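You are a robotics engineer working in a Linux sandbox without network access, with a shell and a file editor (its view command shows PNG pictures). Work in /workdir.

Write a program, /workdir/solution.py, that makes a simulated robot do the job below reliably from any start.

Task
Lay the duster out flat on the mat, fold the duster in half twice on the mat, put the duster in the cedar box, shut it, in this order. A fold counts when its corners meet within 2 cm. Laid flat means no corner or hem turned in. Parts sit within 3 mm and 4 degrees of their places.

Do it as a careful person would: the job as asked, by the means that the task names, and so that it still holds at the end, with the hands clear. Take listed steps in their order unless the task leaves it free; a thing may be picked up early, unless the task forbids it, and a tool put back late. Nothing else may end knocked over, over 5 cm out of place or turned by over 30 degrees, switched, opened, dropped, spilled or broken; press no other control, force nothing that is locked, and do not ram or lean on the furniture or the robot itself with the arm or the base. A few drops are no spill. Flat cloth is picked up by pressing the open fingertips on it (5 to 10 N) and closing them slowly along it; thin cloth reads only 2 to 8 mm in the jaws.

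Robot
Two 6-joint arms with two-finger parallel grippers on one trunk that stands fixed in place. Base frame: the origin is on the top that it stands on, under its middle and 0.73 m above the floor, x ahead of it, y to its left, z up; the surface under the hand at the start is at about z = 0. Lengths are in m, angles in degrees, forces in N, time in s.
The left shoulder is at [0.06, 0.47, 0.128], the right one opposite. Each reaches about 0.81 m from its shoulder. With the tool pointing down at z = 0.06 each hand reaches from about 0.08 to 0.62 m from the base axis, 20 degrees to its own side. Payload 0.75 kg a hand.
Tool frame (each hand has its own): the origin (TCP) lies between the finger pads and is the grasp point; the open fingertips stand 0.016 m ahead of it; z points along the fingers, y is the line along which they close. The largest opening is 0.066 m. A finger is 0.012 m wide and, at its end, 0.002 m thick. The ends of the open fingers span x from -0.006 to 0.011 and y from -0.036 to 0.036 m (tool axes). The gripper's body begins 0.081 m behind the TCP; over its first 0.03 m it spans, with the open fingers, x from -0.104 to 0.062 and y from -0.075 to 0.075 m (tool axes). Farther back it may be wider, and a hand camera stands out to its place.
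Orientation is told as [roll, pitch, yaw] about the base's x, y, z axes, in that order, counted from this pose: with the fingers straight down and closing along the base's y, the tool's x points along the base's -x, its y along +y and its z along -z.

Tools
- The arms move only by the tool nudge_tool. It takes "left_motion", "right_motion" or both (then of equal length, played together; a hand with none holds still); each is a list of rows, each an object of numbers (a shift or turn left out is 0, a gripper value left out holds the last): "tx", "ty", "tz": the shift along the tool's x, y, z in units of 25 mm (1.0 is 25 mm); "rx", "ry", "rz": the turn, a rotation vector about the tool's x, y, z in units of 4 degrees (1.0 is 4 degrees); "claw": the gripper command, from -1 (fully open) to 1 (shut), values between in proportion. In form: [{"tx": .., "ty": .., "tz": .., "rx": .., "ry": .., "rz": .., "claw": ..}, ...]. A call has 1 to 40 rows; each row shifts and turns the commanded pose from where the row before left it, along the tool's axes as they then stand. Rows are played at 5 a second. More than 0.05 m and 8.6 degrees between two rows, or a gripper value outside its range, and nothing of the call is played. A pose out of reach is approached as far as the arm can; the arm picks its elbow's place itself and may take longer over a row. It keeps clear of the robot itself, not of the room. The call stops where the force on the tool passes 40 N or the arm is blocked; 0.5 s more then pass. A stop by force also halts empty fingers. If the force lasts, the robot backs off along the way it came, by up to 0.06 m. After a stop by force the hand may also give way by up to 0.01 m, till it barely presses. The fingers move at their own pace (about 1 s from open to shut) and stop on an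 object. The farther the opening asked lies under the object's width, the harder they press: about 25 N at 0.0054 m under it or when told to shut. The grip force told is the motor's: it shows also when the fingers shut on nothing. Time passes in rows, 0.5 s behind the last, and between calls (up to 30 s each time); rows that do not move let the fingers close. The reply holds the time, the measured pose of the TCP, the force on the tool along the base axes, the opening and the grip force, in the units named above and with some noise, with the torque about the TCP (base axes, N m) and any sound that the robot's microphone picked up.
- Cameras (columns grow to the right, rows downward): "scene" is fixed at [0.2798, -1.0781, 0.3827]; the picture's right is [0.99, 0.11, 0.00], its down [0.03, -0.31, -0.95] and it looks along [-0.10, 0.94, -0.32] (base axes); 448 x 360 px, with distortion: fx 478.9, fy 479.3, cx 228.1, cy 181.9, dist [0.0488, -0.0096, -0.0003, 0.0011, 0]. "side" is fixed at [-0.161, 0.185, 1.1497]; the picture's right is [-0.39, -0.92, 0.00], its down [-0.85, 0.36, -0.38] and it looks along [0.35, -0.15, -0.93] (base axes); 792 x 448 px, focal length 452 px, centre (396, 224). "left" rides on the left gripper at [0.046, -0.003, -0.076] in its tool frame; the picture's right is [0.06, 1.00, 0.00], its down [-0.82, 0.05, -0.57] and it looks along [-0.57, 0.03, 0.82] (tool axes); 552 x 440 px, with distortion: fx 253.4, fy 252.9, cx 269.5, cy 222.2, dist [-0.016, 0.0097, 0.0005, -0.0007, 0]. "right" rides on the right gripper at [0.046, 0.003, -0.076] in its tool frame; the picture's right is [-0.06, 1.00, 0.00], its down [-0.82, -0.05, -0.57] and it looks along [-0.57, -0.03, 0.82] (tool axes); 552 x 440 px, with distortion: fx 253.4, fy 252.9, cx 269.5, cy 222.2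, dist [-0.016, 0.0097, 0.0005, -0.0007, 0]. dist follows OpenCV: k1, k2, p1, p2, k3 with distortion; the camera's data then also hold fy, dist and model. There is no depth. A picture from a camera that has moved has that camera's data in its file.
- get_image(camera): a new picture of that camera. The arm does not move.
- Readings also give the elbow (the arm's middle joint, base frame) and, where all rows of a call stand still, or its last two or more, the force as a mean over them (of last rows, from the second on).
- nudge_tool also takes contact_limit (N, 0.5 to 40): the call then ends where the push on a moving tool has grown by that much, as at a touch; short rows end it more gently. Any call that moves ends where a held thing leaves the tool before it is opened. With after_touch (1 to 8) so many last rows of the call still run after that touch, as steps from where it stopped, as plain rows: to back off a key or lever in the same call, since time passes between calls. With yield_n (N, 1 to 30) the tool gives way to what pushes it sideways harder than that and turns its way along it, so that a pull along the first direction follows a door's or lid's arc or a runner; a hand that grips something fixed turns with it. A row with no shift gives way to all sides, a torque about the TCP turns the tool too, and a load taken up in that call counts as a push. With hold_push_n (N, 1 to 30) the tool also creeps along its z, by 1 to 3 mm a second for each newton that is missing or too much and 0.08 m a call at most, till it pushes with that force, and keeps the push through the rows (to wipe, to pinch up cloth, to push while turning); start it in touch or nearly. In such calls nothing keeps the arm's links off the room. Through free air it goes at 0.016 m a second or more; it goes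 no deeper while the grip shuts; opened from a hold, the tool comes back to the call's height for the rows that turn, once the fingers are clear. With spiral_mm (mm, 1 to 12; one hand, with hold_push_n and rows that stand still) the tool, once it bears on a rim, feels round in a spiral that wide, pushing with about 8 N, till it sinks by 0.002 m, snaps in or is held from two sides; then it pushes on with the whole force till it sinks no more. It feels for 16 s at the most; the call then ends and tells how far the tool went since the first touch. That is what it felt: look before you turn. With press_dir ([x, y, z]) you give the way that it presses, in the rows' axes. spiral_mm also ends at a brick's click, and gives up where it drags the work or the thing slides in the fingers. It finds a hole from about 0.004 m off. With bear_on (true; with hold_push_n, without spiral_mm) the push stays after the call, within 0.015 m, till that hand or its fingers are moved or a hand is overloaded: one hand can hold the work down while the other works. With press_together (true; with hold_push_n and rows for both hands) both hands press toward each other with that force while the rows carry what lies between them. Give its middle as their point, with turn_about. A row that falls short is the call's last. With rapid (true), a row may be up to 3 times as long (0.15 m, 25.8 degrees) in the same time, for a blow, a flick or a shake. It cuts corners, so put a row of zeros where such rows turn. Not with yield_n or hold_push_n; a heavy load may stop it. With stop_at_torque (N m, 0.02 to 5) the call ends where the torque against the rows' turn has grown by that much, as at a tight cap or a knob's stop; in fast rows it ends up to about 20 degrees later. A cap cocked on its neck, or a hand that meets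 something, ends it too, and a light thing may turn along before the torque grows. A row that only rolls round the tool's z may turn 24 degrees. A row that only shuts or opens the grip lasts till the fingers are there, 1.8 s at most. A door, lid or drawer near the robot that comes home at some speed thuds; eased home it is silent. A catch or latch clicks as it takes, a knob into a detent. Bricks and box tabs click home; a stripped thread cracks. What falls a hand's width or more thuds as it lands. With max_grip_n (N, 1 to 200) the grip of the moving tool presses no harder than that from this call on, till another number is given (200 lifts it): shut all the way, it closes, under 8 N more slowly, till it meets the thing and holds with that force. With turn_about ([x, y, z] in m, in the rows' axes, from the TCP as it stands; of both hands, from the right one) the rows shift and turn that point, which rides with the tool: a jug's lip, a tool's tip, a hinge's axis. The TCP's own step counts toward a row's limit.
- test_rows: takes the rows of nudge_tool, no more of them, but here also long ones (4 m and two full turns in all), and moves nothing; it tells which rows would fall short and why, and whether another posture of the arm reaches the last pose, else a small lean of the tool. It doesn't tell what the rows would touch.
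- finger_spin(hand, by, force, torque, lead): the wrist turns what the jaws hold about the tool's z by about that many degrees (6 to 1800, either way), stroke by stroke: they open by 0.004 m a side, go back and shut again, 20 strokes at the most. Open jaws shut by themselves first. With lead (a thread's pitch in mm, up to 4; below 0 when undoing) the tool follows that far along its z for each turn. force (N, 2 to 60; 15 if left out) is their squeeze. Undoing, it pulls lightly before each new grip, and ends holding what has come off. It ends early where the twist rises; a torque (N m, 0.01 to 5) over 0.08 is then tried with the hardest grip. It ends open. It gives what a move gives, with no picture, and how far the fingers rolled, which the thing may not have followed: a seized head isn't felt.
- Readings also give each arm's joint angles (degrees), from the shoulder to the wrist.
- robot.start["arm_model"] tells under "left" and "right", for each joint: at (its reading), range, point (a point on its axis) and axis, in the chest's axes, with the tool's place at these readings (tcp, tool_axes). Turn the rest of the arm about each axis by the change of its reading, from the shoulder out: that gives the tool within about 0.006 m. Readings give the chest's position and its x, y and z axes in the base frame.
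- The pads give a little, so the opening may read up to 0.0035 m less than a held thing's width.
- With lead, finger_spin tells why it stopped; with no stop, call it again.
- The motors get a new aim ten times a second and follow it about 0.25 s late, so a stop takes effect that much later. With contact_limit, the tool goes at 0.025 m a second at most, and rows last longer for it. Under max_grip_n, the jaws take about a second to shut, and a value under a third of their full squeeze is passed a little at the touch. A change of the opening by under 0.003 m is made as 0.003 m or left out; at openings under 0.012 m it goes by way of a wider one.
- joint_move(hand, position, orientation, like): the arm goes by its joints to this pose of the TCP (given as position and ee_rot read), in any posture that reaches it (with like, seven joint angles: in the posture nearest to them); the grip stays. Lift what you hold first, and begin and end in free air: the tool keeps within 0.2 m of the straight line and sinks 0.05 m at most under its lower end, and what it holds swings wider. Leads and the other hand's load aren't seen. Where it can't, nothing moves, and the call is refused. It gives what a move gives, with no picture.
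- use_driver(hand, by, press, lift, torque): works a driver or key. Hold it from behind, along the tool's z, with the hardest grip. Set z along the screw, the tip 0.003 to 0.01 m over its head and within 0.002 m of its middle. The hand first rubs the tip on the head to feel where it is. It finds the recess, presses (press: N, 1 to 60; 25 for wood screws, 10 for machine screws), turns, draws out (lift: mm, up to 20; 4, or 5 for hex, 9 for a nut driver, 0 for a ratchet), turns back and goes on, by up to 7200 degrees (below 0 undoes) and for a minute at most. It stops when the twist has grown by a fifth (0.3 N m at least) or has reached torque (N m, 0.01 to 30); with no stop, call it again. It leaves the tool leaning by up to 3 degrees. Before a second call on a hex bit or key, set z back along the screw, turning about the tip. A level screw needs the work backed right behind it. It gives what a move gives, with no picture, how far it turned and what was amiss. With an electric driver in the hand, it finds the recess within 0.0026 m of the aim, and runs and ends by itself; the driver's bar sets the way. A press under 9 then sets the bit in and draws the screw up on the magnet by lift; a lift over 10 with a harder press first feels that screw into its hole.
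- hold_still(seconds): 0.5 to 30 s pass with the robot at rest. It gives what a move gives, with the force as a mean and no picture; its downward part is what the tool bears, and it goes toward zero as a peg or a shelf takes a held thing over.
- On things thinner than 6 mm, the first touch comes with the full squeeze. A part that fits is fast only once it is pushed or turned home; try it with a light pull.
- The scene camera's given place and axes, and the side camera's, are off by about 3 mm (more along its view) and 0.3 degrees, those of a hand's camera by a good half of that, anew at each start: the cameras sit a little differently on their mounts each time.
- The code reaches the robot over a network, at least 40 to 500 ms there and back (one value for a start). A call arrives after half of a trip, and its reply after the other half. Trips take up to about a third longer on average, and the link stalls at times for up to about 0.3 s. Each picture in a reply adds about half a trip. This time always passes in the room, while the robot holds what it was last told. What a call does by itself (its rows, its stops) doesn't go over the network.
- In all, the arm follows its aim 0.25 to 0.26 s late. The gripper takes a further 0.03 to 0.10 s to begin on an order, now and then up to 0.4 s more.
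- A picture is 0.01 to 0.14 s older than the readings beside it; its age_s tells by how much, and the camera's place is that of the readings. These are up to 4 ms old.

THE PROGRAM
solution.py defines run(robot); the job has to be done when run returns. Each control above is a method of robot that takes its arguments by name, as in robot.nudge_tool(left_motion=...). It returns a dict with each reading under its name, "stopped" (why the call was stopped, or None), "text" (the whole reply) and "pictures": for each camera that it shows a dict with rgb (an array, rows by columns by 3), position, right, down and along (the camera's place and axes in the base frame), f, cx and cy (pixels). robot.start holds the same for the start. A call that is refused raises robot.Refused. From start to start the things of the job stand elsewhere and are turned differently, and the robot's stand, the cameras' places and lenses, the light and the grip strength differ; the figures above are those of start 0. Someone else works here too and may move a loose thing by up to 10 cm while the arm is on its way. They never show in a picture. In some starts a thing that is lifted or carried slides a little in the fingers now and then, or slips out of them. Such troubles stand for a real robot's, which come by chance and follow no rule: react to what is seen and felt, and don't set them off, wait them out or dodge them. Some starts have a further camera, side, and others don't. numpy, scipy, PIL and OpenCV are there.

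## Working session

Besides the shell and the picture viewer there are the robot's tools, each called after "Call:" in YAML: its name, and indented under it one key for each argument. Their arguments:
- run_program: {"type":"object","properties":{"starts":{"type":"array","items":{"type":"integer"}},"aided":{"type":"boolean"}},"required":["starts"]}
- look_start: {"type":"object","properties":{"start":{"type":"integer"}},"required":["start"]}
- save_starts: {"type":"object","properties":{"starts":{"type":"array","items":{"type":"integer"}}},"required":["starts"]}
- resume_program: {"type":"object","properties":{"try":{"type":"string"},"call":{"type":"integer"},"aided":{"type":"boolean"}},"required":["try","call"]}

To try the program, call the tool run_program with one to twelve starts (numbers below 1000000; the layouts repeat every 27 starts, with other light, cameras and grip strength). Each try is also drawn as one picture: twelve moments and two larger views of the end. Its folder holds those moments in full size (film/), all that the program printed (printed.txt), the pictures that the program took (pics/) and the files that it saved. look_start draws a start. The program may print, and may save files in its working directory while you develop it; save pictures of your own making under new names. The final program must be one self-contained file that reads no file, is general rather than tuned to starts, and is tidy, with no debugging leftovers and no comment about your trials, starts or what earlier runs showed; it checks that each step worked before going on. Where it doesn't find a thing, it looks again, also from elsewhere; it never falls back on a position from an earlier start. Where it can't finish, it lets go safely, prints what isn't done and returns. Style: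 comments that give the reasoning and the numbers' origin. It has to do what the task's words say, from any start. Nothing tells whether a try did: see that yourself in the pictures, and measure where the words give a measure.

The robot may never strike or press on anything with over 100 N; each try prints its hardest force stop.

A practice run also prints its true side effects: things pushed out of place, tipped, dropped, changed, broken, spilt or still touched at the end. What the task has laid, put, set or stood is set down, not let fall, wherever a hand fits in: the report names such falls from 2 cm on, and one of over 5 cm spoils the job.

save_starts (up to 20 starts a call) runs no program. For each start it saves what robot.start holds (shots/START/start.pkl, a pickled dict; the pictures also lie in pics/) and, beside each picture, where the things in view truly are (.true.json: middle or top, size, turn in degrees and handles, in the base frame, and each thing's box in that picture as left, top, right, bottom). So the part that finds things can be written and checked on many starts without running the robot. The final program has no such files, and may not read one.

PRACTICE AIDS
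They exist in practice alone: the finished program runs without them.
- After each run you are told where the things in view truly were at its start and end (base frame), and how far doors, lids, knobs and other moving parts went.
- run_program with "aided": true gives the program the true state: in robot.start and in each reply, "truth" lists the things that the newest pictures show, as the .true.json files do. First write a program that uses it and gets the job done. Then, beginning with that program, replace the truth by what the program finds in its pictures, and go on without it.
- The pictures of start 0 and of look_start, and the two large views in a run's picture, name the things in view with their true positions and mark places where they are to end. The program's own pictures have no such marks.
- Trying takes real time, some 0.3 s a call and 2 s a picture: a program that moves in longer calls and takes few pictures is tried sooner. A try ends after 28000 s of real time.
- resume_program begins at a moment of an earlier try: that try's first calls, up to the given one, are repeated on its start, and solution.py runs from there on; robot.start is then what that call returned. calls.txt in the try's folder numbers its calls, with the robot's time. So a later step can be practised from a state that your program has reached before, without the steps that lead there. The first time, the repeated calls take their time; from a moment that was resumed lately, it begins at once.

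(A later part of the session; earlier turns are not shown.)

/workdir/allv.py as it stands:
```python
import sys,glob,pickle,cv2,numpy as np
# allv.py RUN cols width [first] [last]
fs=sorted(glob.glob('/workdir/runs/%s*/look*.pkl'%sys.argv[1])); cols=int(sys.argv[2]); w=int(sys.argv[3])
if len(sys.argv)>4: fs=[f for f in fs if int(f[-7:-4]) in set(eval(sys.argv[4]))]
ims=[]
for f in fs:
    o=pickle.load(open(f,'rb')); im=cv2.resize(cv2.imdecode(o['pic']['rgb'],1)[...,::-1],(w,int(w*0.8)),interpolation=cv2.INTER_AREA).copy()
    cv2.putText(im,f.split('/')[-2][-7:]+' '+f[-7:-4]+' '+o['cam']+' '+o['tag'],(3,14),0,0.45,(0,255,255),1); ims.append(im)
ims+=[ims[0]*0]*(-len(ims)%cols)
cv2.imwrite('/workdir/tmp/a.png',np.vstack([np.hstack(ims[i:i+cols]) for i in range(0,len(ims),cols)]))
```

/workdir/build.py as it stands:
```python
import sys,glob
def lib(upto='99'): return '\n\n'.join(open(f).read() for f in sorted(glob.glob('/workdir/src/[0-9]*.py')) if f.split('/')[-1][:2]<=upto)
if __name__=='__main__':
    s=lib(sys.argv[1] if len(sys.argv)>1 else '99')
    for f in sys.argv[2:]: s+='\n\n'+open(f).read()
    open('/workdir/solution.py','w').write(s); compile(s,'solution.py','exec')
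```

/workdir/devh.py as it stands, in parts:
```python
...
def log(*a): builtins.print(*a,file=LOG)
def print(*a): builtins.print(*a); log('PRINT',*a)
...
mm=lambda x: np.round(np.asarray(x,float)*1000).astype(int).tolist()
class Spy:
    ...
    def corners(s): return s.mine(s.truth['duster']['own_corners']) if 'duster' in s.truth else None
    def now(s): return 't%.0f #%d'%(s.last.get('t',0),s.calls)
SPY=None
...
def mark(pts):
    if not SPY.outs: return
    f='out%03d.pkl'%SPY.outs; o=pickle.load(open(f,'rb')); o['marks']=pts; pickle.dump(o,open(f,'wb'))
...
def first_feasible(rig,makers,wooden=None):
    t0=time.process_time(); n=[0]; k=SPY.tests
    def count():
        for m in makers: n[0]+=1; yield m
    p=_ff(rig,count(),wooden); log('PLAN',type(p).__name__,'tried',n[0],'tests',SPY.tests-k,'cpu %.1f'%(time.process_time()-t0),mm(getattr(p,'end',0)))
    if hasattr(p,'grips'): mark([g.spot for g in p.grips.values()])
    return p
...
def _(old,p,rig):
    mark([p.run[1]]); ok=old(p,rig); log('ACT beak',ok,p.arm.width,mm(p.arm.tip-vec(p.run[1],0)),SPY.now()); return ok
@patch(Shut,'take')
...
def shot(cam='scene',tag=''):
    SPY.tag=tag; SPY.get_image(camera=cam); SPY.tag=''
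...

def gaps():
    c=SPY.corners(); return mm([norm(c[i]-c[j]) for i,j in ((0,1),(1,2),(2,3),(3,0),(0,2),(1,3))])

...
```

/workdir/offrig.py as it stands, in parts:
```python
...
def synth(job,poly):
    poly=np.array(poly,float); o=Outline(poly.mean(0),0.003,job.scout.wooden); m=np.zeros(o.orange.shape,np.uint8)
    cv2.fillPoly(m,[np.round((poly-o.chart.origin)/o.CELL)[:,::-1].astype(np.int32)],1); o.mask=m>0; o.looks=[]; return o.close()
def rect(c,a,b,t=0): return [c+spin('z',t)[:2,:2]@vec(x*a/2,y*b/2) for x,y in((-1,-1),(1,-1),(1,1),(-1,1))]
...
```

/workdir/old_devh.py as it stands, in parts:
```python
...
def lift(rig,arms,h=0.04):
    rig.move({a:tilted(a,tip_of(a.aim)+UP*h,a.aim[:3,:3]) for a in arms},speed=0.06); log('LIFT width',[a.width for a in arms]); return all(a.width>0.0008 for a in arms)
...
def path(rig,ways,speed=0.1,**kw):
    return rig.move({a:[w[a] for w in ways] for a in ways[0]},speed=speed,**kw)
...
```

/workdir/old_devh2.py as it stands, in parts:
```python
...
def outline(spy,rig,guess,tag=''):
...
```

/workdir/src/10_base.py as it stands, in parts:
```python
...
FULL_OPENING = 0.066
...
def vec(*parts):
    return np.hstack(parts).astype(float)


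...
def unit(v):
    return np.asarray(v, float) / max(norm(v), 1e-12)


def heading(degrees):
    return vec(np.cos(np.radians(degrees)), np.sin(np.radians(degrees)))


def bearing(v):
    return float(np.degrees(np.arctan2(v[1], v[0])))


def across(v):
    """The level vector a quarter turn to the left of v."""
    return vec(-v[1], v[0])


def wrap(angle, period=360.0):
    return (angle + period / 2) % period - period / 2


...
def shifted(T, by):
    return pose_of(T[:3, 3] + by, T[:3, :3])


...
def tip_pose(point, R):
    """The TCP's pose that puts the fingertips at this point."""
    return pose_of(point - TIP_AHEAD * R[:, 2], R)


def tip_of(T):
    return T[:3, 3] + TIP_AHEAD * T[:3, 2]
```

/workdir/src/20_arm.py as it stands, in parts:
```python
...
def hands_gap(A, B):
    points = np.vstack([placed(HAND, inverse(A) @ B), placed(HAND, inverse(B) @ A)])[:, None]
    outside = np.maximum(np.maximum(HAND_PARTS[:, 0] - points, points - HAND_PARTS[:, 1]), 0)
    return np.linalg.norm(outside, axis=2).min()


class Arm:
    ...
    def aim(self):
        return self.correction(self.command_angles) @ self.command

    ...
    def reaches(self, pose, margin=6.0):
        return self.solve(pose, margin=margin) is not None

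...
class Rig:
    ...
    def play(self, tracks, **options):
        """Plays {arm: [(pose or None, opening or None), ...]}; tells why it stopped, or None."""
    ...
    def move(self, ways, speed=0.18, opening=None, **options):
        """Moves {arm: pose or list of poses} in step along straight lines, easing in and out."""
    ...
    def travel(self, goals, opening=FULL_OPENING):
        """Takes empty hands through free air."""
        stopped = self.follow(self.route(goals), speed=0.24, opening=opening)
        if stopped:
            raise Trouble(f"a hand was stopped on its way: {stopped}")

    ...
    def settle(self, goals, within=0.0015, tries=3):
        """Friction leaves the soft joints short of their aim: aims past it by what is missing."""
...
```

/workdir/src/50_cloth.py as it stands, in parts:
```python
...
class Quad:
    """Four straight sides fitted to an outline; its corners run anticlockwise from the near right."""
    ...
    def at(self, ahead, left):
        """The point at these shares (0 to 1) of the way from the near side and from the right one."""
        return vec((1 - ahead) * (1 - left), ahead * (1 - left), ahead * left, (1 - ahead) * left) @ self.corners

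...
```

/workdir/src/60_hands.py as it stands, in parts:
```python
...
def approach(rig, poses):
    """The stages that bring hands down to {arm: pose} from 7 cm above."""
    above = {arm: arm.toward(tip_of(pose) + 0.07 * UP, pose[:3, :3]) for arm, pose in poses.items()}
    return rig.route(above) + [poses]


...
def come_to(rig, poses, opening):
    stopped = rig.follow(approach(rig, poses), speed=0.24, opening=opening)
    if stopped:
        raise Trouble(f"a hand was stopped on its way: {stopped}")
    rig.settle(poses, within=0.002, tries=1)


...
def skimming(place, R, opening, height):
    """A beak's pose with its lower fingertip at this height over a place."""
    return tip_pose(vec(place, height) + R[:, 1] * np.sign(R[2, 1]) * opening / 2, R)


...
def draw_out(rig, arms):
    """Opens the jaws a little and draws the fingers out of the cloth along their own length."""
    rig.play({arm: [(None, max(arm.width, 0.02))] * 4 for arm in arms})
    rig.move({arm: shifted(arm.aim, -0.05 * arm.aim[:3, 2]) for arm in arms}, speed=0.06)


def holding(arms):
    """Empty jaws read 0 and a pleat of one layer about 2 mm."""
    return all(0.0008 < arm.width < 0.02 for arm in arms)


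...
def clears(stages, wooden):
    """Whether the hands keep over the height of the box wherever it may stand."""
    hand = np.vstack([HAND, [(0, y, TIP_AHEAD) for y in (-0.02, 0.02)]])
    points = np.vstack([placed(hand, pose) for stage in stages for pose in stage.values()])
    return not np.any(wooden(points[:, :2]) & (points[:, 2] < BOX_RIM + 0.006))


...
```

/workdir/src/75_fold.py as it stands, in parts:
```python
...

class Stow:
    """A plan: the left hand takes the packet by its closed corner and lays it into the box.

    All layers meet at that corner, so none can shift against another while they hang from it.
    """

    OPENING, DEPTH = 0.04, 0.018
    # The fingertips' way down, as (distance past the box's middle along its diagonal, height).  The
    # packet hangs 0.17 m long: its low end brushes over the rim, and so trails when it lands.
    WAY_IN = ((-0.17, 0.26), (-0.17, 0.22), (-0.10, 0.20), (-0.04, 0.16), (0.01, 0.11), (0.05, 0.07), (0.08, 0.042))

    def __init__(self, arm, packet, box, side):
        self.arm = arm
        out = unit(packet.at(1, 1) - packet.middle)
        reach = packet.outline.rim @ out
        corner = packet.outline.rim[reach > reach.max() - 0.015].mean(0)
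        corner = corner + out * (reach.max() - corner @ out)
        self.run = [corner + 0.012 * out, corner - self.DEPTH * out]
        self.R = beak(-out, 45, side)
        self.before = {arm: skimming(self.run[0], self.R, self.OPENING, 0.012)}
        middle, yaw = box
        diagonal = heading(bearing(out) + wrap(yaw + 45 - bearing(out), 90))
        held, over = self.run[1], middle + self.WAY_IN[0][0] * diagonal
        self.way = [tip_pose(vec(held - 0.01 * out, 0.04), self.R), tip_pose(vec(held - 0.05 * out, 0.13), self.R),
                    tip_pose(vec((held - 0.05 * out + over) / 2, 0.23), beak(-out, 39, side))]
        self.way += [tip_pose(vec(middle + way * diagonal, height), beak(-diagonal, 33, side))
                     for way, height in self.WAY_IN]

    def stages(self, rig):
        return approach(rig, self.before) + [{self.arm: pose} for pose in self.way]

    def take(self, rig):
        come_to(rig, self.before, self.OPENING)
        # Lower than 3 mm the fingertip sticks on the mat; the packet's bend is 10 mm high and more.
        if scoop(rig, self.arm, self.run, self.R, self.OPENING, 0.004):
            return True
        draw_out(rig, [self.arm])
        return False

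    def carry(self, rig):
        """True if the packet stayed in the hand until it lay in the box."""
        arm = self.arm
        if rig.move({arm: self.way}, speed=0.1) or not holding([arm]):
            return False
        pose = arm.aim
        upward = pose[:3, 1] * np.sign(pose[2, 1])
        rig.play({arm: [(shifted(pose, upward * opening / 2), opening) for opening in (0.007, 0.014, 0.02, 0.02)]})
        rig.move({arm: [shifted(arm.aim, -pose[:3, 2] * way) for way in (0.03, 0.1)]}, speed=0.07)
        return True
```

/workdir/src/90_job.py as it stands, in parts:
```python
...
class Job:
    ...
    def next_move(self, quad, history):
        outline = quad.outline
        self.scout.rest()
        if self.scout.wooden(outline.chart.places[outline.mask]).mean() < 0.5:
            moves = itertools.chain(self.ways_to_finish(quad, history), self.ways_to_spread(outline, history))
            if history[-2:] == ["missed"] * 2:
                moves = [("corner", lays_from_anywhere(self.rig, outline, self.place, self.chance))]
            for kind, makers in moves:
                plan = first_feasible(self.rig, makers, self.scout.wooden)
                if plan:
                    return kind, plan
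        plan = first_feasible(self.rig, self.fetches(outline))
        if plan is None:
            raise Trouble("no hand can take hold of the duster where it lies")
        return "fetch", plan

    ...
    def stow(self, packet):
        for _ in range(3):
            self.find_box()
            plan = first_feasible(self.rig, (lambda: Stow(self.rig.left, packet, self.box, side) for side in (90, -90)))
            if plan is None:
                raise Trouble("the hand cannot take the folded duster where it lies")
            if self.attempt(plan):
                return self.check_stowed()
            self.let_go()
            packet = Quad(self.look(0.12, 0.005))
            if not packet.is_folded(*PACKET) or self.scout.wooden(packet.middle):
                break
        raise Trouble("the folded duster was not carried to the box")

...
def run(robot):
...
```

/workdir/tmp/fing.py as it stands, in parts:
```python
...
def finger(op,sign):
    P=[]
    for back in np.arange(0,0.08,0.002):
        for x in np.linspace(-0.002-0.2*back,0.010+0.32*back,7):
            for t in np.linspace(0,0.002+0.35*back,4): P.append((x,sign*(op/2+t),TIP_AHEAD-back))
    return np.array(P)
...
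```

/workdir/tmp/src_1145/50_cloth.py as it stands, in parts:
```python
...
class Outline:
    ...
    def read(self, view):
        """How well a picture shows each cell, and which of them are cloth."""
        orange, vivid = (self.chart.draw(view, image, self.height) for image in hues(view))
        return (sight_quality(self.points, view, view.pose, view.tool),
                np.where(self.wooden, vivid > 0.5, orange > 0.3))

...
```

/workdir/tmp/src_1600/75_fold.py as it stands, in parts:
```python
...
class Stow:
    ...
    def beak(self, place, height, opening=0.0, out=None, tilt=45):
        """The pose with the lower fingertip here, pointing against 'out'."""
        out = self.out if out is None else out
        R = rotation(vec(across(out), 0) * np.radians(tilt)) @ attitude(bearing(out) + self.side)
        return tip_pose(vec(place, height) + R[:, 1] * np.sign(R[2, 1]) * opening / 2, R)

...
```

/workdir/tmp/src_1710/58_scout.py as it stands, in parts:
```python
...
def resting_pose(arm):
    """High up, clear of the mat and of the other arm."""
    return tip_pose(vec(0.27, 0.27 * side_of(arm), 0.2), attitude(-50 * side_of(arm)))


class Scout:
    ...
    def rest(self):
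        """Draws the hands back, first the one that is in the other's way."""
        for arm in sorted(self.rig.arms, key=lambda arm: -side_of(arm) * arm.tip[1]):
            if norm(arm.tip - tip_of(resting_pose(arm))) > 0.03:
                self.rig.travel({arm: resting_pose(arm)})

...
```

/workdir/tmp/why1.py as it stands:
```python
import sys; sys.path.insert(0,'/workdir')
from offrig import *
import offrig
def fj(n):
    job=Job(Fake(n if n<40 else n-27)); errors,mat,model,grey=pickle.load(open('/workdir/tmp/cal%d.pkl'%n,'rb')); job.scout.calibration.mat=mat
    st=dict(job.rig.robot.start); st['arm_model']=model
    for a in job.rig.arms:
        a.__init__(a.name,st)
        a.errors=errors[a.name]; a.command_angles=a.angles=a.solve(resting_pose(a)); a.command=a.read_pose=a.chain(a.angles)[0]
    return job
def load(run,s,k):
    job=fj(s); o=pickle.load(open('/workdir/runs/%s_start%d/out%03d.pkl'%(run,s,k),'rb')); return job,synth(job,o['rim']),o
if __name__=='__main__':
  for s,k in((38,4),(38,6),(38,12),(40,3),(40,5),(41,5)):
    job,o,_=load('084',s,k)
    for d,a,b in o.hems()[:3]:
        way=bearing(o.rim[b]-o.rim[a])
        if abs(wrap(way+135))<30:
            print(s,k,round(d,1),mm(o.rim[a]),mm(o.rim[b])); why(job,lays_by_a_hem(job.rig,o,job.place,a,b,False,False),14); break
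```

```bash
cd /workdir; d=$(ls -d runs/* | tail -1); echo $d; grep -v "^ #" $d/log.txt | cut -c1-330; python3 allv.py ${d#runs/} 4 400 "range(5,22)"
```

```text
runs/090_start43
QUAD 1 F2 t349 #5 open 0.26 mid [174, -92] sides [138, 141, 136, 134] diag [196, 192] blunt [4, 3, 6, 3] tip [114, 111, 113, 115] stray 4 true sides [0, 9, 7, 3] diag [9, 3] open 0.27 top 0.02 z[3, 9, 9, 9] GAPS [2, 12, 8, 3, 11, 5] [[114, -168, 3], [114, -168, 1], [116, -159, 9], [116, -166, 5]]
FOUND box [292.8 200.3] [-0.4886] (array([293. , 200.3,  35. ]), -90.0, 0) t352 #9
PLAN HandIn tried 2 tests 1 cpu 0.1 0
BEFORE [2, 12, 8, 3, 11, 5] [[114, -168, 3], [114, -168, 1], [116, -159, 9], [116, -166, 5]]
shallow 0.0659 0.0087 [270, 273, 200] [212, -33, 10] [2, 11, 7, 4, 10, 5] [[113, -170, 3], [114, -170, 1], [116, -162, 9], [116, -168, 5]]
lifted 0.0659 0.0087 [161, -32, 36] [216, -37, 55] [2, 12, 8, 3, 11, 5] [[121, -151, 3], [121, -151, 1], [123, -142, 9], [123, -149, 5]]
in 0.0659 0.0087 [164, -81, 28] [217, -37, 56] [2, 11, 8, 4, 10, 5] [[121, -151, 3], [122, -151, 1], [124, -143, 9], [124, -150, 5]]
shut 0.0032 0.0086 [163, -80, 26] [216, -38, 57] [2, 12, 7, 3, 10, 5] [[136, -165, 3], [136, -165, 1], [140, -159, 10], [138, -164, 5]]
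free 0.0032 0.0659 [163, -81, 27] [272, -267, 203] [2, 12, 7, 4, 10, 5] [[138, -167, 3], [138, -167, 1], [144, -164, 10], [141, -167, 5]]
HANG 0.0032 [6, 26, 12, 10, 21, 14] [[259, 61, 103], [256, 61, 98], [262, 47, 119], [262, 54, 109]]
LAID 0.0032 [3, 11, 8, 5, 12, 4] [[248, 155, 19], [251, 156, 18], [255, 162, 26], [251, 158, 21]]
HANG 0.0032 [5, 24, 12, 10, 21, 13] [[256, 67, 110], [258, 66, 105], [260, 54, 126], [261, 60, 116]]
LAID 0.0032 [2, 12, 8, 4, 12, 4] [[250, 155, 19], [252, 154, 18], [257, 162, 25], [253, 157, 21]]
FOUND box [293.  200.6] [-0.5306] (array([293. , 200.3,  35. ]), -90.0, 0) t411 #49
RELEASED [4, 12, 7, 5, 12, 5] [[249, 154, 19], [252, 152, 18], [258, 158, 26], [253, 156, 21]]
END t411 #49
```

View /workdir/tmp/a.png

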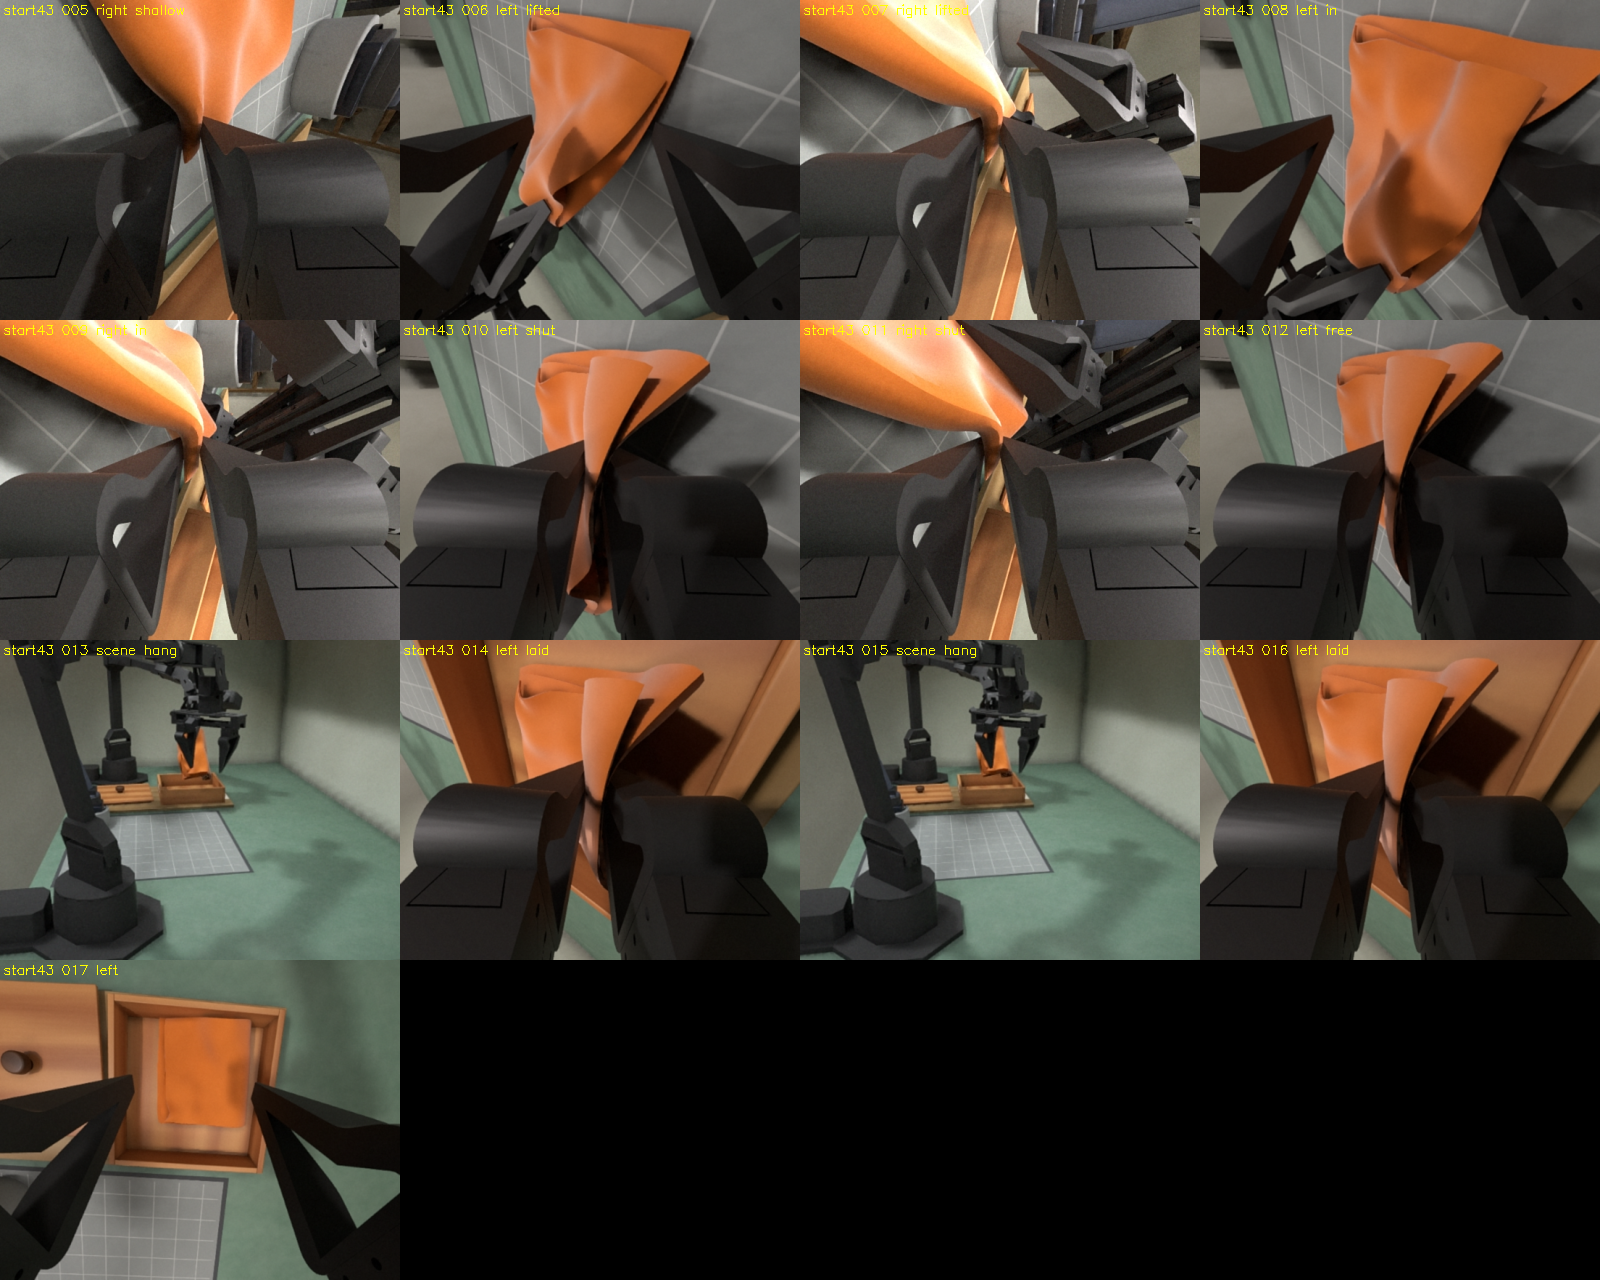

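```bash
cd /workdir && cp -r src tmp/src_1925 && python3 - <<'EOF'
p='src/75_fold.py'; s=open(p).read()
s=s[:s.index('class Stow:')]+'''class Stow:
    """A plan: the left hand takes the packet well inside its left side and lays it into the box.

    Held on a crease, the layers would fan out as they hang; held far from both creases, they cannot.
    But cloth does not slide up a finger.  So the right hand first nips the closed corner, which stands
    off the mat, and lifts it: the left hand's finger then gets under that side without touching it.
    """

    OPENING, LIFT = 0.04, 0.055             # of the right hand
    # The fingertips' way down, as (distance past the box's middle, height).  The packet hangs 0.09 m
    # below them: its low end brushes over the rim, and so trails when it lands.
    WAY_IN = ((-0.12, 0.19), (-0.12, 0.16), (-0.08, 0.135), (-0.045, 0.105), (-0.015, 0.072), (0.005, 0.047),
              (0.02, 0.035))
    OFF_MIDDLE = 0.013                      # how much nearer than the side's middle the left hand holds

    def __init__(self, rig, packet, box, skew, side):
        left, right = rig.arms
        ahead, out = unit(packet.at(1, 0.5) - packet.at(0, 0.5)), unit(packet.at(1, 1) - packet.middle)
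        aside, yaw = across(ahead), bearing(ahead)
        reach = packet.outline.rim @ out
        corner = packet.outline.rim[reach > reach.max() - 0.015].mean(0)
        corner = corner + out * (reach.max() - corner @ out)
        self.nip, self.R = [corner + 0.012 * out, corner - 0.018 * out], beak(heading(yaw + 180 - skew), 45, side)
        self.before = {right: skimming(self.nip[0], self.R, self.OPENING, 0.012)}
        # As it lifts, the right hand swings its wrist out of the left one's way.
        self.lift = tip_pose(vec(self.nip[1] - 0.006 * out, self.LIFT), beak(heading(yaw + 165 - skew), 68, side))
        edge, R = packet.at(0.5, 1) - 0.012 * out, beak(-aside, 45, 90)
        self.entry, *self.run = [skimming(edge + way * aside, R, FULL_OPENING, height)
                                 for way, height in ((0.022, 0.012), (0.022, 0.006), (-0.025, 0.006))]
        inward = heading(yaw + 90 + wrap(box[1] - yaw, 90))
        held, middle = tip_of(self.run[-1])[:2], box[0] + self.OFF_MIDDLE * across(inward)
        way_in = [tip_pose(vec(middle + way * inward, height), beak(-inward, 35, 90)) for way, height in self.WAY_IN]
        self.way = [tip_pose(vec(held - 0.005 * aside, 0.06), R), tip_pose(vec(held - 0.03 * aside, 0.13), R),
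                    tip_pose(vec((held + tip_of(way_in[0])[:2]) / 2, 0.185), R)] + way_in

    def stages(self, rig):
        left, right = rig.arms
        return (approach(rig, self.before) + [{right: self.lift}] + approach(rig, {left: self.entry})
                + [{left: self.run[-1]}, {right: shifted(self.lift, -0.05 * self.lift[:3, 2])}]
                + [{left: pose} for pose in self.way])

    def take(self, rig):
        left, right = rig.arms
        come_to(rig, self.before, self.OPENING)
        # Lower than 3 mm the fingertip sticks on the mat; the packet's corner is 10 mm high and more.
        if (scoop(rig, right, self.nip, self.R, self.OPENING, 0.004)
                and not rig.move({right: self.lift}, speed=0.06) and holding([right])):
            rig.settle({right: self.lift}, tries=1)
            come_to(rig, {left: self.entry}, FULL_OPENING)
            lead = left.aim[:3, 3] - left.pose[:3, 3]
            if not rig.move({left: [shifted(pose, lead) for pose in self.run]}, speed=0.04):
                for _ in range(3):
                    if not rig.play({left: [(None, now) for now in vec(np.linspace(left.width, 0, 8)[1:], 0, 0)]}):
                        break
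            if not holding([left]):
                draw_out(rig, [left])
        draw_out(rig, [right])
        return holding([left]) and left.width < 0.012

    def carry(self, rig):
        """True if the packet stayed in the hand until it lay in the box."""
        arm = rig.left
        rig.travel({rig.right: resting_pose(rig.right)})
        if rig.move({arm: self.way}, speed=0.1) or not holding([arm]):
            return False
        pose = arm.aim
        upward = pose[:3, 1] * np.sign(pose[2, 1])
        rig.play({arm: [(shifted(pose, upward * opening / 2), opening) for opening in (0.007, 0.014, 0.02, 0.02)]})
        rig.move({arm: [shifted(arm.aim, -pose[:3, 2] * way) for way in (0.03, 0.1)]}, speed=0.07)
        return True


def stows(rig, packet, box):
    for skew, side in itertools.product((15, 25), (-90, 90)):
        yield lambda: Stow(rig, packet, box, skew, side)
'''
open(p,'w').write(s)
p='src/90_job.py'; s=open(p).read()
s=s.replace('''            plan = first_feasible(self.rig, (lambda: Stow(self.rig.left, packet, self.box, side) for side in (90, -90)))
''','''            self.scout.rest()
            plan = first_feasible(self.rig, stows(self.rig, packet, self.box))
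''').replace('"the hand cannot take the folded duster where it lies"','"the hands cannot take the folded duster where it lies"')
open(p,'w').write(s)
p='devh.py'; s=open(p).read()
s=s.replace("mark([p.run[1]]); ok=old(p,rig); log('ACT beak',ok,p.arm.width,mm(p.arm.tip-vec(p.run[1],0)),SPY.now()); return ok",
"mark([p.nip[1]]); ok=old(p,rig); shot('left','bite'); log('ACT bite',ok,rig.left.width,mm(rig.left.tip),gaps() if SPY.corners() is not None else '',SPY.now()); return ok")
s=s.replace("def gaps():\n    c=SPY.corners(); return mm(","def gaps():\n    c=SPY.corners(); return c is not None and mm(")
s+='''
_scoop=scoop
def scoop(rig,arm,*a):
    ok=_scoop(rig,arm,*a)
    if SPY.kind=='box': log('ACT nip',ok,arm.width)
    return ok
'''
open(p,'w').write(s)
EOF
grep -n "PLAN\|test" runs/090_start43/log.txt | cut -c1-250; sed -n 1,58p src/58_scout.py
```

```text
11:PLAN HandIn tried 2 tests 1 cpu 0.1 0
# ---------------------------------------------------------------- looking about

# Fingertip poses (x, y, z, yaw, lean).  The first list scans the bench in front of the robot; the
# others count from the mat's middle and differ in every joint, so that each offset shows.
SCAN = [(0.24, -0.22, 0.24, 20, -25), (0.32, -0.08, 0.2, 45, -10), (0.38, -0.32, 0.24, 20, -20),
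        (0.2, -0.3, 0.24, 80, 0)]
SIGHTS = {"right": [(0.04, -0.03, 0.2, 110, -10), (0.11, 0.01, 0.08, 60, 10), (0.04, -0.07, 0.1, -20, 0),
                    (0.04, -0.17, 0.16, 50, 20), (0.1, -0.05, 0.15, 0, -15), (0.06, 0.0, 0.14, 80, 0)],
          "left": [(0.14, 0.33, 0.24, -90, -10), (0.02, 0.31, 0.2, -80, 15), (0.06, 0.15, 0.12, -140, 0),
                   (0.04, 0.13, 0.08, -70, 15), (0.06, 0.15, 0.13, 0, -10), (0.1, 0.13, 0.15, -45, 0),
                   (0.08, 0.18, 0.16, -100, 10)]}
ENOUGH_SIGHTS = 5


def side_of(arm):
    return np.sign(arm.shoulder[1])


def resting_pose(arm):
    """High up, clear of the mat and of the other arm."""
    return tip_pose(vec(0.27, 0.27 * side_of(arm), 0.2), attitude(-50 * side_of(arm)))


class Scout:
    """Moves the hands' cameras about to find the mat, the box, its lid and the duster."""

    def __init__(self, rig):
        self.rig = rig
        self.calibration = Calibration(rig)
        self.views = [arm.view for arm in rig.arms]

    def on_mat(self, x, y):
        return (self.calibration.mat @ vec(x, y, 0, 1))[:2]

    def from_mat(self, places):
        return (places - self.calibration.mat[:2, 3]) @ self.calibration.mat[:2, :2]

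    def wooden(self, places):
        """The side of the bench beyond the mat's left edge, where the box has its place."""
        return self.from_mat(places)[..., 1] > MAT_SIZE / 2 + 0.008

    def look_from(self, arm, pose):
        """A picture from this pose, with the other hand out of the way; None if it cannot get there."""
        rig, other = self.rig, self.rig.other(arm)
        if not arm.reaches(pose):
            return None
        goals = {arm: pose}
        if side_of(other) * other.tip[1] < 0.22:
            goals[other] = resting_pose(other)
            if not rig.allows(rig.route(goals)):
                rig.travel({other: goals.pop(other)})
        if not rig.allows(rig.route(goals)):
            return None
        rig.travel(goals)
        self.views.append(rig.look(arm))
        return arm.view

    def rest(self):
```

```bash
cd /workdir && python3 build.py && cat > tmp/why3.py <<'EOF'
import sys; sys.path.insert(0,'/workdir'); sys.path.insert(0,'/workdir/tmp')
from why1 import *
rng=np.random.default_rng(0)
for n in (36,38,41,43,45,47):
  job=fj(n); rig=job.rig
  for k in range(4):
    c=vec(rng.uniform(0.15,0.2),rng.uniform(-0.14,-0.07)); t=rng.uniform(-8,8)
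    q=Quad(synth(job,rect(c,0.135,0.135,t))); box=(vec(0.29,0.2)+rng.uniform(-0.02,0.02,2),rng.uniform(-5,5)); res=[]
    for make in stows(rig,q,box):
        try: p=make(); st=p.stages(rig)
        except Trouble as e: res.append('T'); continue
        bad=[i for i,s in enumerate(st) for a,T in s.items() if not a.reaches(T,1.0)]
        pair={a:a.aim for a in rig.arms}; g=[]
        for s in st: pair={**pair,**s}; g.append(hands_gap(*pair.values()))
        res.append((bad,mm(min(g)),clears(st[:12],job.scout.wooden)))
    print(n,mm(c),round(t),res)
EOF
python3 tmp/why3.py
```

```text
36 [182, -121] -7 [([], 22, True), ([5, 12], 27, True), ([], 30, True), ([4, 5, 12], 38, True)]
36 [180, -89] 1 [([], 21, False), ([5], 27, False), ([], 30, False), ([4, 5, 12], 38, False)]
36 [193, -138] 4 [([], 22, True), ([], 27, True), ([], 30, True), ([5, 12], 38, True)]
36 [165, -110] -8 [([], 22, False), ([5, 12], 27, False), ([], 30, False), ([4, 5, 12], 38, False)]
38 [181, -113] 8 [([], 21, False), ([], 26, False), ([], 29, False), ([5, 12], 37, False)]
38 [184, -113] -6 [([], 22, False), ([5, 12], 27, False), ([], 30, False), ([4, 5, 12], 38, False)]
38 [174, -78] 7 [([], 21, False), ([5], 26, False), ([], 29, False), ([5, 12], 37, False)]
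38 [180, -116] -2 [([], 22, False), ([5, 12], 27, False), ([], 30, False), ([4, 5, 12], 38, False)]
41 [154, -82] 5 [([], 21, False), ([5, 12], 27, False), ([], 30, False), ([4, 5, 12], 38, False)]
41 [167, -129] -1 [([], 21, True), ([5, 12], 26, True), ([], 29, True), ([4, 5, 12], 37, True)]
41 [170, -126] -7 [([], 22, True), ([5, 12], 27, True), ([], 30, True), ([4, 5, 12], 38, True)]
41 [160, -74] -2 [([], 22, False), ([5, 12], 27, False), ([], 30, False), ([4, 5, 12], 38, False)]
43 [172, -73] 0 [([], 21, False), ([5, 12], 26, False), ([], 29, False), ([4, 5, 12], 37, False)]
43 [197, -108] 4 [([], 21, False), ([5], 27, False), ([], 30, False), ([5, 12], 38, False)]
43 [171, -89] 3 [([], 22, False), ([5], 27, False), ([], 30, False), ([4, 5, 12], 38, False)]
43 [196, -72] -8 [([], 22, False), ([5, 12], 27, False), ([], 30, False), ([4, 5, 12], 38, False)]
45 [157, -72] 6 [([], 21, False), ([5], 26, False), ([], 29, False), ([4, 5, 12], 37, False)]
45 [190, -75] -4 [([], 21, False), ([5, 12], 26, False), ([], 29, False), ([4, 5, 12], 37, False)]
45 [152, -89] 2 [([], 21, False), ([5, 12], 26, False), ([], 29, False), ([4, 5, 12], 37, False)]
45 [188, -104] 7 [([], 21, False), ([], 26, False), ([], 29, False), ([5, 12], 37, False)]
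47 [167, -110] 7 [([], 21, False), ([5], 26, False), ([], 29, False), ([5, 12], 37, False)]
47 [194, -124] -6 [([], 22, True), ([5, 12], 27, True), ([], 30, True), ([4, 5, 12], 38, True)]
47 [190, -101] -3 [([], 21, False), ([5, 12], 26, False), ([], 29, False), ([4, 5, 12], 37, False)]
47 [198, -114] 1 [([], 21, True), ([5], 27, True), ([], 30, True), ([5, 12], 38, True)]
```

```bash
cd /workdir && python3 - <<'EOF'
p='src/75_fold.py'; s=open(p).read()
s=s.replace("def __init__(self, rig, packet, box, skew, side):","def __init__(self, rig, packet, box, skew):").replace("beak(heading(yaw + 180 - skew), 45, side)","beak(heading(yaw + 180 - skew), 45, -90)").replace("68, side))","68, -90))")
s=s.replace('''    for skew, side in itertools.product((15, 25), (-90, 90)):
        yield lambda: Stow(rig, packet, box, skew, side)''','''    for skew in (15, 25, 35):
        yield lambda: Stow(rig, packet, box, skew)''')
open(p,'w').write(s)
EOF
echo "MOST_LAYS=14; MOST_ROUNDS=2" > exp.py; python3 build.py 99 devh.py exp.py; python3 -m pyflakes solution.py 2>/dev/null | head
```

```text
(no output)
```

Call:
run_program:
  starts: [48,49,50,51,52,53,54,55,56,57,58,59]
  aided: true

```text
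start 48: the program ran to its end; ended at 726 s after 367 calls; force stops 0; side effects: none; picture: runs/091_start48/film.png
truly, at the start (base frame, m): duster middle [0.31, -0.474, 0.015], its own corners [[0.384, -0.543, 0.001], [0.298, -0.567, 0.012], [0.238, -0.379, 0.001], [0.395, -0.423, 0.001]], 38% lying open; mat top [0.158, -0.131, 0.0], turned 90.0 degrees; duster box top [0.288, 0.204, 0.017], turned -180.0 degrees; cedar lid middle [0.058, 0.239, 0.027], turned -92.0 degrees; cedar box middle [0.288, 0.204, 0.035], turned -90.0 degrees; cedar box job board middle [0.183, 0.204, 0.006], turned -90.0 degrees
truly, at the end (base frame, m): duster middle [0.375, -0.158, 0.009], its own corners [[0.389, 0.012, 0.001], [0.296, -0.209, 0.017], [0.384, -0.31, 0.001], [0.295, -0.091, 0.016]], 48% lying open; mat top [0.158, -0.131, 0.0], turned 90.0 degrees; duster box top [0.288, 0.204, 0.017], turned -180.0 degrees; cedar lid middle [0.058, 0.239, 0.027], turned -92.0 degrees; cedar box middle [0.288, 0.204, 0.035], turned -90.0 degrees; cedar box job board middle [0.183, 0.204, 0.006], turned -90.0 degrees
Gave up: the duster will not lie flat.  Not done: lay the duster out flat; fold it once; fold it again; put it in the box; shut the box.

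start 49: the program ran to its end; ended at 933 s after 494 calls; force stops 0; side effects: none; picture: runs/091_start49/film.png
truly, at the start (base frame, m): duster middle [0.309, -0.457, 0.018], its own corners [[0.336, -0.562, 0.001], [0.257, -0.524, 0.014], [0.269, -0.316, 0.002], [0.378, -0.503, 0.034]], 32% lying open; mat top [0.158, -0.131, 0.0], turned 90.0 degrees; duster box top [0.288, 0.204, 0.017], turned -180.0 degrees; cedar lid middle [0.063, 0.204, 0.027], turned -90.0 degrees; cedar box middle [0.288, 0.204, 0.035], turned -90.0 degrees; cedar box job board middle [0.183, 0.204, 0.006], turned -90.0 degrees
truly, at the end (base frame, m): duster middle [0.271, -0.217, 0.01], its own corners [[0.249, -0.405, 0.014], [0.281, -0.15, 0.005], [0.324, -0.04, 0.001], [0.247, -0.215, 0.01]], 41% lying open; mat top [0.158, -0.131, 0.0], turned 90.0 degrees; duster box top [0.288, 0.204, 0.017], turned -180.0 degrees; cedar lid middle [0.063, 0.204, 0.027], turned -90.0 degrees; cedar box middle [0.288, 0.204, 0.035], turned -90.0 degrees; cedar box job board middle [0.183, 0.204, 0.006], turned -90.0 degrees
Starting over: the fold's corners do not meet.
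Gave up: the duster will not lie flat.  Not done: lay the duster out flat; fold it once; fold it again; put it in the box; shut the box.

start 50: the program ran to its end; ended at 802 s after 448 calls; force stops 1, the hardest at 40 N; side effects: none; picture: runs/091_start50/film.png
truly, at the start (base frame, m): duster middle [0.336, -0.464, 0.016], its own corners [[0.354, -0.586, 0.021], [0.281, -0.553, 0.001], [0.337, -0.335, 0.001], [0.427, -0.484, 0.001]], 35% lying open; mat top [0.158, -0.131, 0.0], turned 90.0 degrees; duster box top [0.288, 0.204, 0.017], turned -180.0 degrees; cedar lid middle [0.063, 0.204, 0.027], turned -90.0 degrees; cedar box middle [0.288, 0.204, 0.035], turned -90.0 degrees; cedar box job board middle [0.183, 0.204, 0.006], turned -90.0 degrees
truly, at the end (base frame, m): duster middle [0.29, 0.211, 0.022], its own corners [[0.216, 0.155, 0.021], [0.223, 0.151, 0.02], [0.222, 0.147, 0.028], [0.242, 0.141, 0.02]], 26% lying open; mat top [0.158, -0.131, 0.0], turned 90.0 degrees; duster box top [0.29, 0.207, 0.017], turned 180.0 degrees; cedar lid middle [0.291, 0.207, 0.069], turned -90.0 degrees; cedar box middle [0.29, 0.207, 0.035], turned -90.0 degrees; cedar box job board middle [0.183, 0.204, 0.006], turned -90.0 degrees
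Done: the duster is folded twice and lies in the shut box.

start 51: the program ran to its end; ended at 978 s after 497 calls; force stops 0; side effects: none; picture: runs/091_start51/film.png
truly, at the start (base frame, m): duster middle [0.316, -0.509, 0.017], its own corners [[0.38, -0.598, 0.005], [0.292, -0.585, 0.023], [0.265, -0.394, 0.001], [0.387, -0.537, 0.008]], 32% lying open; mat top [0.158, -0.131, 0.0], turned 90.0 degrees; duster box top [0.288, 0.204, 0.017], turned -180.0 degrees; cedar lid middle [0.063, 0.204, 0.027], turned -90.0 degrees; cedar box middle [0.288, 0.204, 0.035], turned -90.0 degrees; cedar box job board middle [0.183, 0.204, 0.006], turned -90.0 degrees
truly, at the end (base frame, m): duster middle [0.3, -0.151, 0.006], its own corners [[0.426, -0.042, 0.021], [0.182, -0.026, 0.001], [0.167, -0.247, 0.001], [0.394, -0.211, 0.001]], 73% lying open; mat top [0.158, -0.131, 0.0], turned 90.0 degrees; duster box top [0.288, 0.204, 0.017], turned -180.0 degrees; cedar lid middle [0.063, 0.204, 0.027], turned -90.0 degrees; cedar box middle [0.288, 0.204, 0.035], turned -90.0 degrees; cedar box job board middle [0.183, 0.204, 0.006], turned -90.0 degrees
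Starting over: the duster came unfolded in the box.
Gave up: the duster will not lie flat.  Not done: lay the duster out flat; fold it once; fold it again; put it in the box; shut the box.

start 52: the program ran to its end; ended at 394 s after 232 calls; force stops 0; side effects: none; picture: runs/091_start52/film.png
truly, at the start (base frame, m): duster middle [0.299, -0.437, 0.016], its own corners [[0.384, -0.487, 0.001], [0.305, -0.522, 0.006], [0.206, -0.349, 0.001], [0.382, -0.432, 0.008]], 34% lying open; mat top [0.158, -0.131, 0.0], turned 90.0 degrees; duster box top [0.288, 0.204, 0.017], turned -180.0 degrees; cedar lid middle [0.058, 0.241, 0.027], turned -81.0 degrees; cedar box middle [0.288, 0.204, 0.035], turned -90.0 degrees; cedar box job board middle [0.183, 0.204, 0.006], turned -90.0 degrees
truly, at the end (base frame, m): duster middle [0.296, 0.207, 0.021], its own corners [[0.231, 0.139, 0.022], [0.228, 0.15, 0.026], [0.233, 0.15, 0.028], [0.235, 0.136, 0.018]], 27% lying open; mat top [0.158, -0.131, 0.0], turned 90.0 degrees; duster box top [0.288, 0.204, 0.017], turned -180.0 degrees; cedar lid middle [0.289, 0.204, 0.069], turned -90.0 degrees; cedar box middle [0.288, 0.204, 0.035], turned -90.0 degrees; cedar box job board middle [0.183, 0.204, 0.006], turned -90.0 degrees
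Done: the duster is folded twice and lies in the shut box.

start 53: the program ran to its end; ended at 630 s after 386 calls; force stops 0; side effects: none; picture: runs/091_start53/film.png
truly, at the start (base frame, m): duster middle [0.314, -0.468, 0.015], its own corners [[0.335, -0.584, 0.003], [0.255, -0.55, 0.001], [0.303, -0.322, 0.002], [0.37, -0.518, 0.003]], 36% lying open; mat top [0.158, -0.131, 0.0], turned 90.0 degrees; duster box top [0.288, 0.204, 0.017], turned -180.0 degrees; cedar lid middle [0.063, 0.204, 0.027], turned -90.0 degrees; cedar box middle [0.288, 0.204, 0.035], turned -90.0 degrees; cedar box job board middle [0.183, 0.204, 0.006], turned -90.0 degrees
truly, at the end (base frame, m): duster middle [0.283, 0.21, 0.021], its own corners [[0.22, 0.146, 0.02], [0.22, 0.144, 0.02], [0.227, 0.138, 0.028], [0.222, 0.147, 0.018]], 27% lying open; mat top [0.158, -0.131, 0.0], turned 90.0 degrees; duster box top [0.288, 0.204, 0.017], turned 180.0 degrees; cedar lid middle [0.288, 0.205, 0.069], turned -90.0 degrees; cedar box middle [0.288, 0.204, 0.035], turned -90.0 degrees; cedar box job board middle [0.183, 0.204, 0.006], turned -90.0 degrees
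Done: the duster is folded twice and lies in the shut box.

start 54: the program ran to its end; ended at 769 s after 483 calls; force stops 0; side effects: none; picture: runs/091_start54/film.png
truly, at the start (base frame, m): duster middle [0.336, -0.489, 0.015], its own corners [[0.339, -0.611, 0.025], [0.289, -0.561, 0.018], [0.284, -0.347, 0.003], [0.419, -0.525, 0.023]], 36% lying open; mat top [0.158, -0.131, 0.0], turned 90.0 degrees; duster box top [0.288, 0.204, 0.017], turned -180.0 degrees; cedar lid middle [0.04, 0.225, 0.027], turned -79.0 degrees; cedar box middle [0.288, 0.204, 0.035], turned -90.0 degrees; cedar box job board middle [0.183, 0.204, 0.006], turned -90.0 degrees
truly, at the end (base frame, m): duster middle [0.284, 0.213, 0.022], its own corners [[0.229, 0.143, 0.021], [0.228, 0.144, 0.018], [0.221, 0.15, 0.028], [0.215, 0.149, 0.022]], 27% lying open; mat top [0.158, -0.131, 0.0], turned 90.0 degrees; duster box top [0.288, 0.204, 0.017], turned -180.0 degrees; cedar lid middle [0.289, 0.203, 0.069], turned -90.0 degrees; cedar box middle [0.288, 0.204, 0.035], turned -90.0 degrees; cedar box job board middle [0.183, 0.204, 0.006], turned -90.0 degrees
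Done: the duster is folded twice and lies in the shut box.

start 55: the program ran to its end; ended at 675 s after 371 calls; force stops 0; side effects: none; picture: runs/091_start55/film.png
truly, at the start (base frame, m): duster middle [0.311, -0.491, 0.015], its own corners [[0.369, -0.597, 0.02], [0.292, -0.579, 0.011], [0.278, -0.372, 0.007], [0.391, -0.494, 0.021]], 30% lying open; mat top [0.158, -0.131, 0.0], turned 90.0 degrees; duster box top [0.288, 0.204, 0.017], turned -180.0 degrees; cedar lid middle [0.063, 0.204, 0.027], turned -90.0 degrees; cedar box middle [0.288, 0.204, 0.035], turned -90.0 degrees; cedar box job board middle [0.183, 0.204, 0.006], turned -90.0 degrees
truly, at the end (base frame, m): duster middle [0.296, -0.179, 0.002], its own corners [[0.155, -0.311, 0.001], [0.396, -0.284, 0.001], [0.438, -0.056, 0.002], [0.174, -0.044, 0.001]], 97% lying open; mat top [0.158, -0.131, 0.0], turned 90.0 degrees; duster box top [0.288, 0.204, 0.017], turned -180.0 degrees; cedar lid middle [0.063, 0.204, 0.027], turned -90.0 degrees; cedar box middle [0.288, 0.204, 0.035], turned -90.0 degrees; cedar box job board middle [0.183, 0.204, 0.006], turned -90.0 degrees
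Gave up: the duster will not lie flat.  Not done: lay the duster out flat; fold it once; fold it again; put it in the box; shut the box.

start 56: the program ran to its end; ended at 711 s after 429 calls; force stops 0; side effects: none; picture: runs/091_start56/film.png
truly, at the start (base frame, m): duster middle [0.329, -0.473, 0.015], its own corners [[0.402, -0.538, 0.001], [0.339, -0.585, 0.001], [0.267, -0.367, 0.001], [0.412, -0.475, 0.01]], 36% lying open; mat top [0.158, -0.131, 0.0], turned 90.0 degrees; duster box top [0.288, 0.204, 0.017], turned -180.0 degrees; cedar lid middle [0.063, 0.204, 0.027], turned -90.0 degrees; cedar box middle [0.288, 0.204, 0.035], turned -90.0 degrees; cedar box job board middle [0.183, 0.204, 0.006], turned -90.0 degrees
truly, at the end (base frame, m): duster middle [0.283, 0.217, 0.022], its own corners [[0.231, 0.148, 0.026], [0.224, 0.147, 0.018], [0.223, 0.15, 0.019], [0.217, 0.152, 0.018]], 26% lying open; mat top [0.158, -0.131, 0.0], turned 90.0 degrees; duster box top [0.288, 0.204, 0.017], turned -180.0 degrees; cedar lid middle [0.287, 0.203, 0.069], turned -90.0 degrees; cedar box middle [0.288, 0.204, 0.035], turned -90.0 degrees; cedar box job board middle [0.183, 0.204, 0.006], turned -90.0 degrees
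Done: the duster is folded twice and lies in the shut box.

start 57: the program ran to its end; ended at 926 s after 474 calls; force stops 0; side effects: none; picture: runs/091_start57/film.png
truly, at the start (base frame, m): duster middle [0.256, -0.436, 0.015], its own corners [[0.297, -0.559, 0.019], [0.223, -0.532, 0.011], [0.224, -0.326, 0.001], [0.337, -0.433, 0.005]], 37% lying open; mat top [0.158, -0.131, 0.0], turned 90.0 degrees; duster box top [0.288, 0.204, 0.017], turned -180.0 degrees; cedar lid middle [0.058, 0.235, 0.027], turned 170.0 degrees; cedar box middle [0.288, 0.204, 0.035], turned -90.0 degrees; cedar box job board middle [0.183, 0.204, 0.006], turned -90.0 degrees
truly, at the end (base frame, m): duster middle [0.193, -0.122, 0.004], its own corners [[0.093, -0.263, 0.001], [0.12, -0.049, 0.006], [0.322, 0.017, 0.003], [0.288, -0.226, 0.018]], 87% lying open; mat top [0.158, -0.131, 0.0], turned 90.0 degrees; duster box top [0.288, 0.204, 0.017], turned -180.0 degrees; cedar lid middle [0.058, 0.235, 0.027], turned 170.0 degrees; cedar box middle [0.288, 0.204, 0.035], turned -90.0 degrees; cedar box job board middle [0.183, 0.204, 0.006], turned -90.0 degrees
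Starting over: the fold's corners do not meet.
Gave up: the duster will not lie flat.  Not done: lay the duster out flat; fold it once; fold it again; put it in the box; shut the box.

start 58: the program ran to its end; ended at 904 s after 545 calls; force stops 0; side effects: none; picture: runs/091_start58/film.png
truly, at the start (base frame, m): duster middle [0.315, -0.478, 0.016], its own corners [[0.342, -0.598, 0.016], [0.271, -0.555, 0.014], [0.281, -0.35, 0.001], [0.397, -0.494, 0.014]], 36% lying open; mat top [0.158, -0.131, 0.0], turned 90.0 degrees; duster box top [0.288, 0.204, 0.017], turned -180.0 degrees; cedar lid middle [0.063, 0.204, 0.027], turned -90.0 degrees; cedar box middle [0.288, 0.204, 0.035], turned -90.0 degrees; cedar box job board middle [0.183, 0.204, 0.006], turned -90.0 degrees
truly, at the end (base frame, m): duster middle [0.274, 0.209, 0.021], its own corners [[0.218, 0.142, 0.023], [0.209, 0.144, 0.02], [0.213, 0.141, 0.019], [0.212, 0.142, 0.018]], 27% lying open; mat top [0.158, -0.131, 0.0], turned 90.0 degrees; duster box top [0.288, 0.204, 0.017], turned 180.0 degrees; cedar lid middle [0.287, 0.205, 0.069], turned -90.0 degrees; cedar box middle [0.288, 0.204, 0.035], turned -90.0 degrees; cedar box job board middle [0.183, 0.204, 0.006], turned -90.0 degrees
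Starting over: the folded duster was not carried to the box.
Done: the duster is folded twice and lies in the shut box.

start 59: the program ran to its end; ended at 924 s after 486 calls; force stops 0; side effects: none; picture: runs/091_start59/film.png
truly, at the start (base frame, m): duster middle [0.269, -0.467, 0.017], its own corners [[0.33, -0.558, 0.006], [0.255, -0.539, 0.025], [0.195, -0.348, 0.003], [0.332, -0.5, 0.007]], 30% lying open; mat top [0.158, -0.131, 0.0], turned 90.0 degrees; duster box top [0.288, 0.204, 0.017], turned -180.0 degrees; cedar lid middle [0.063, 0.204, 0.027], turned -90.0 degrees; cedar box middle [0.288, 0.204, 0.035], turned -90.0 degrees; cedar box job board middle [0.183, 0.204, 0.006], turned -90.0 degrees
truly, at the end (base frame, m): duster middle [0.284, -0.141, 0.002], its own corners [[0.401, 0.001, 0.002], [0.138, -0.017, 0.011], [0.163, -0.274, 0.001], [0.429, -0.268, 0.001]], 94% lying open; mat top [0.158, -0.131, 0.0], turned 90.0 degrees; duster box top [0.288, 0.204, 0.017], turned -180.0 degrees; cedar lid middle [0.063, 0.204, 0.027], turned -90.0 degrees; cedar box middle [0.288, 0.204, 0.035], turned -90.0 degrees; cedar box job board middle [0.183, 0.204, 0.006], turned -90.0 degrees
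Starting over: the duster came unfolded in the box.
Gave up: the duster will not lie flat.  Not done: lay the duster out flat; fold it once; fold it again; put it in the box; shut the box.
```

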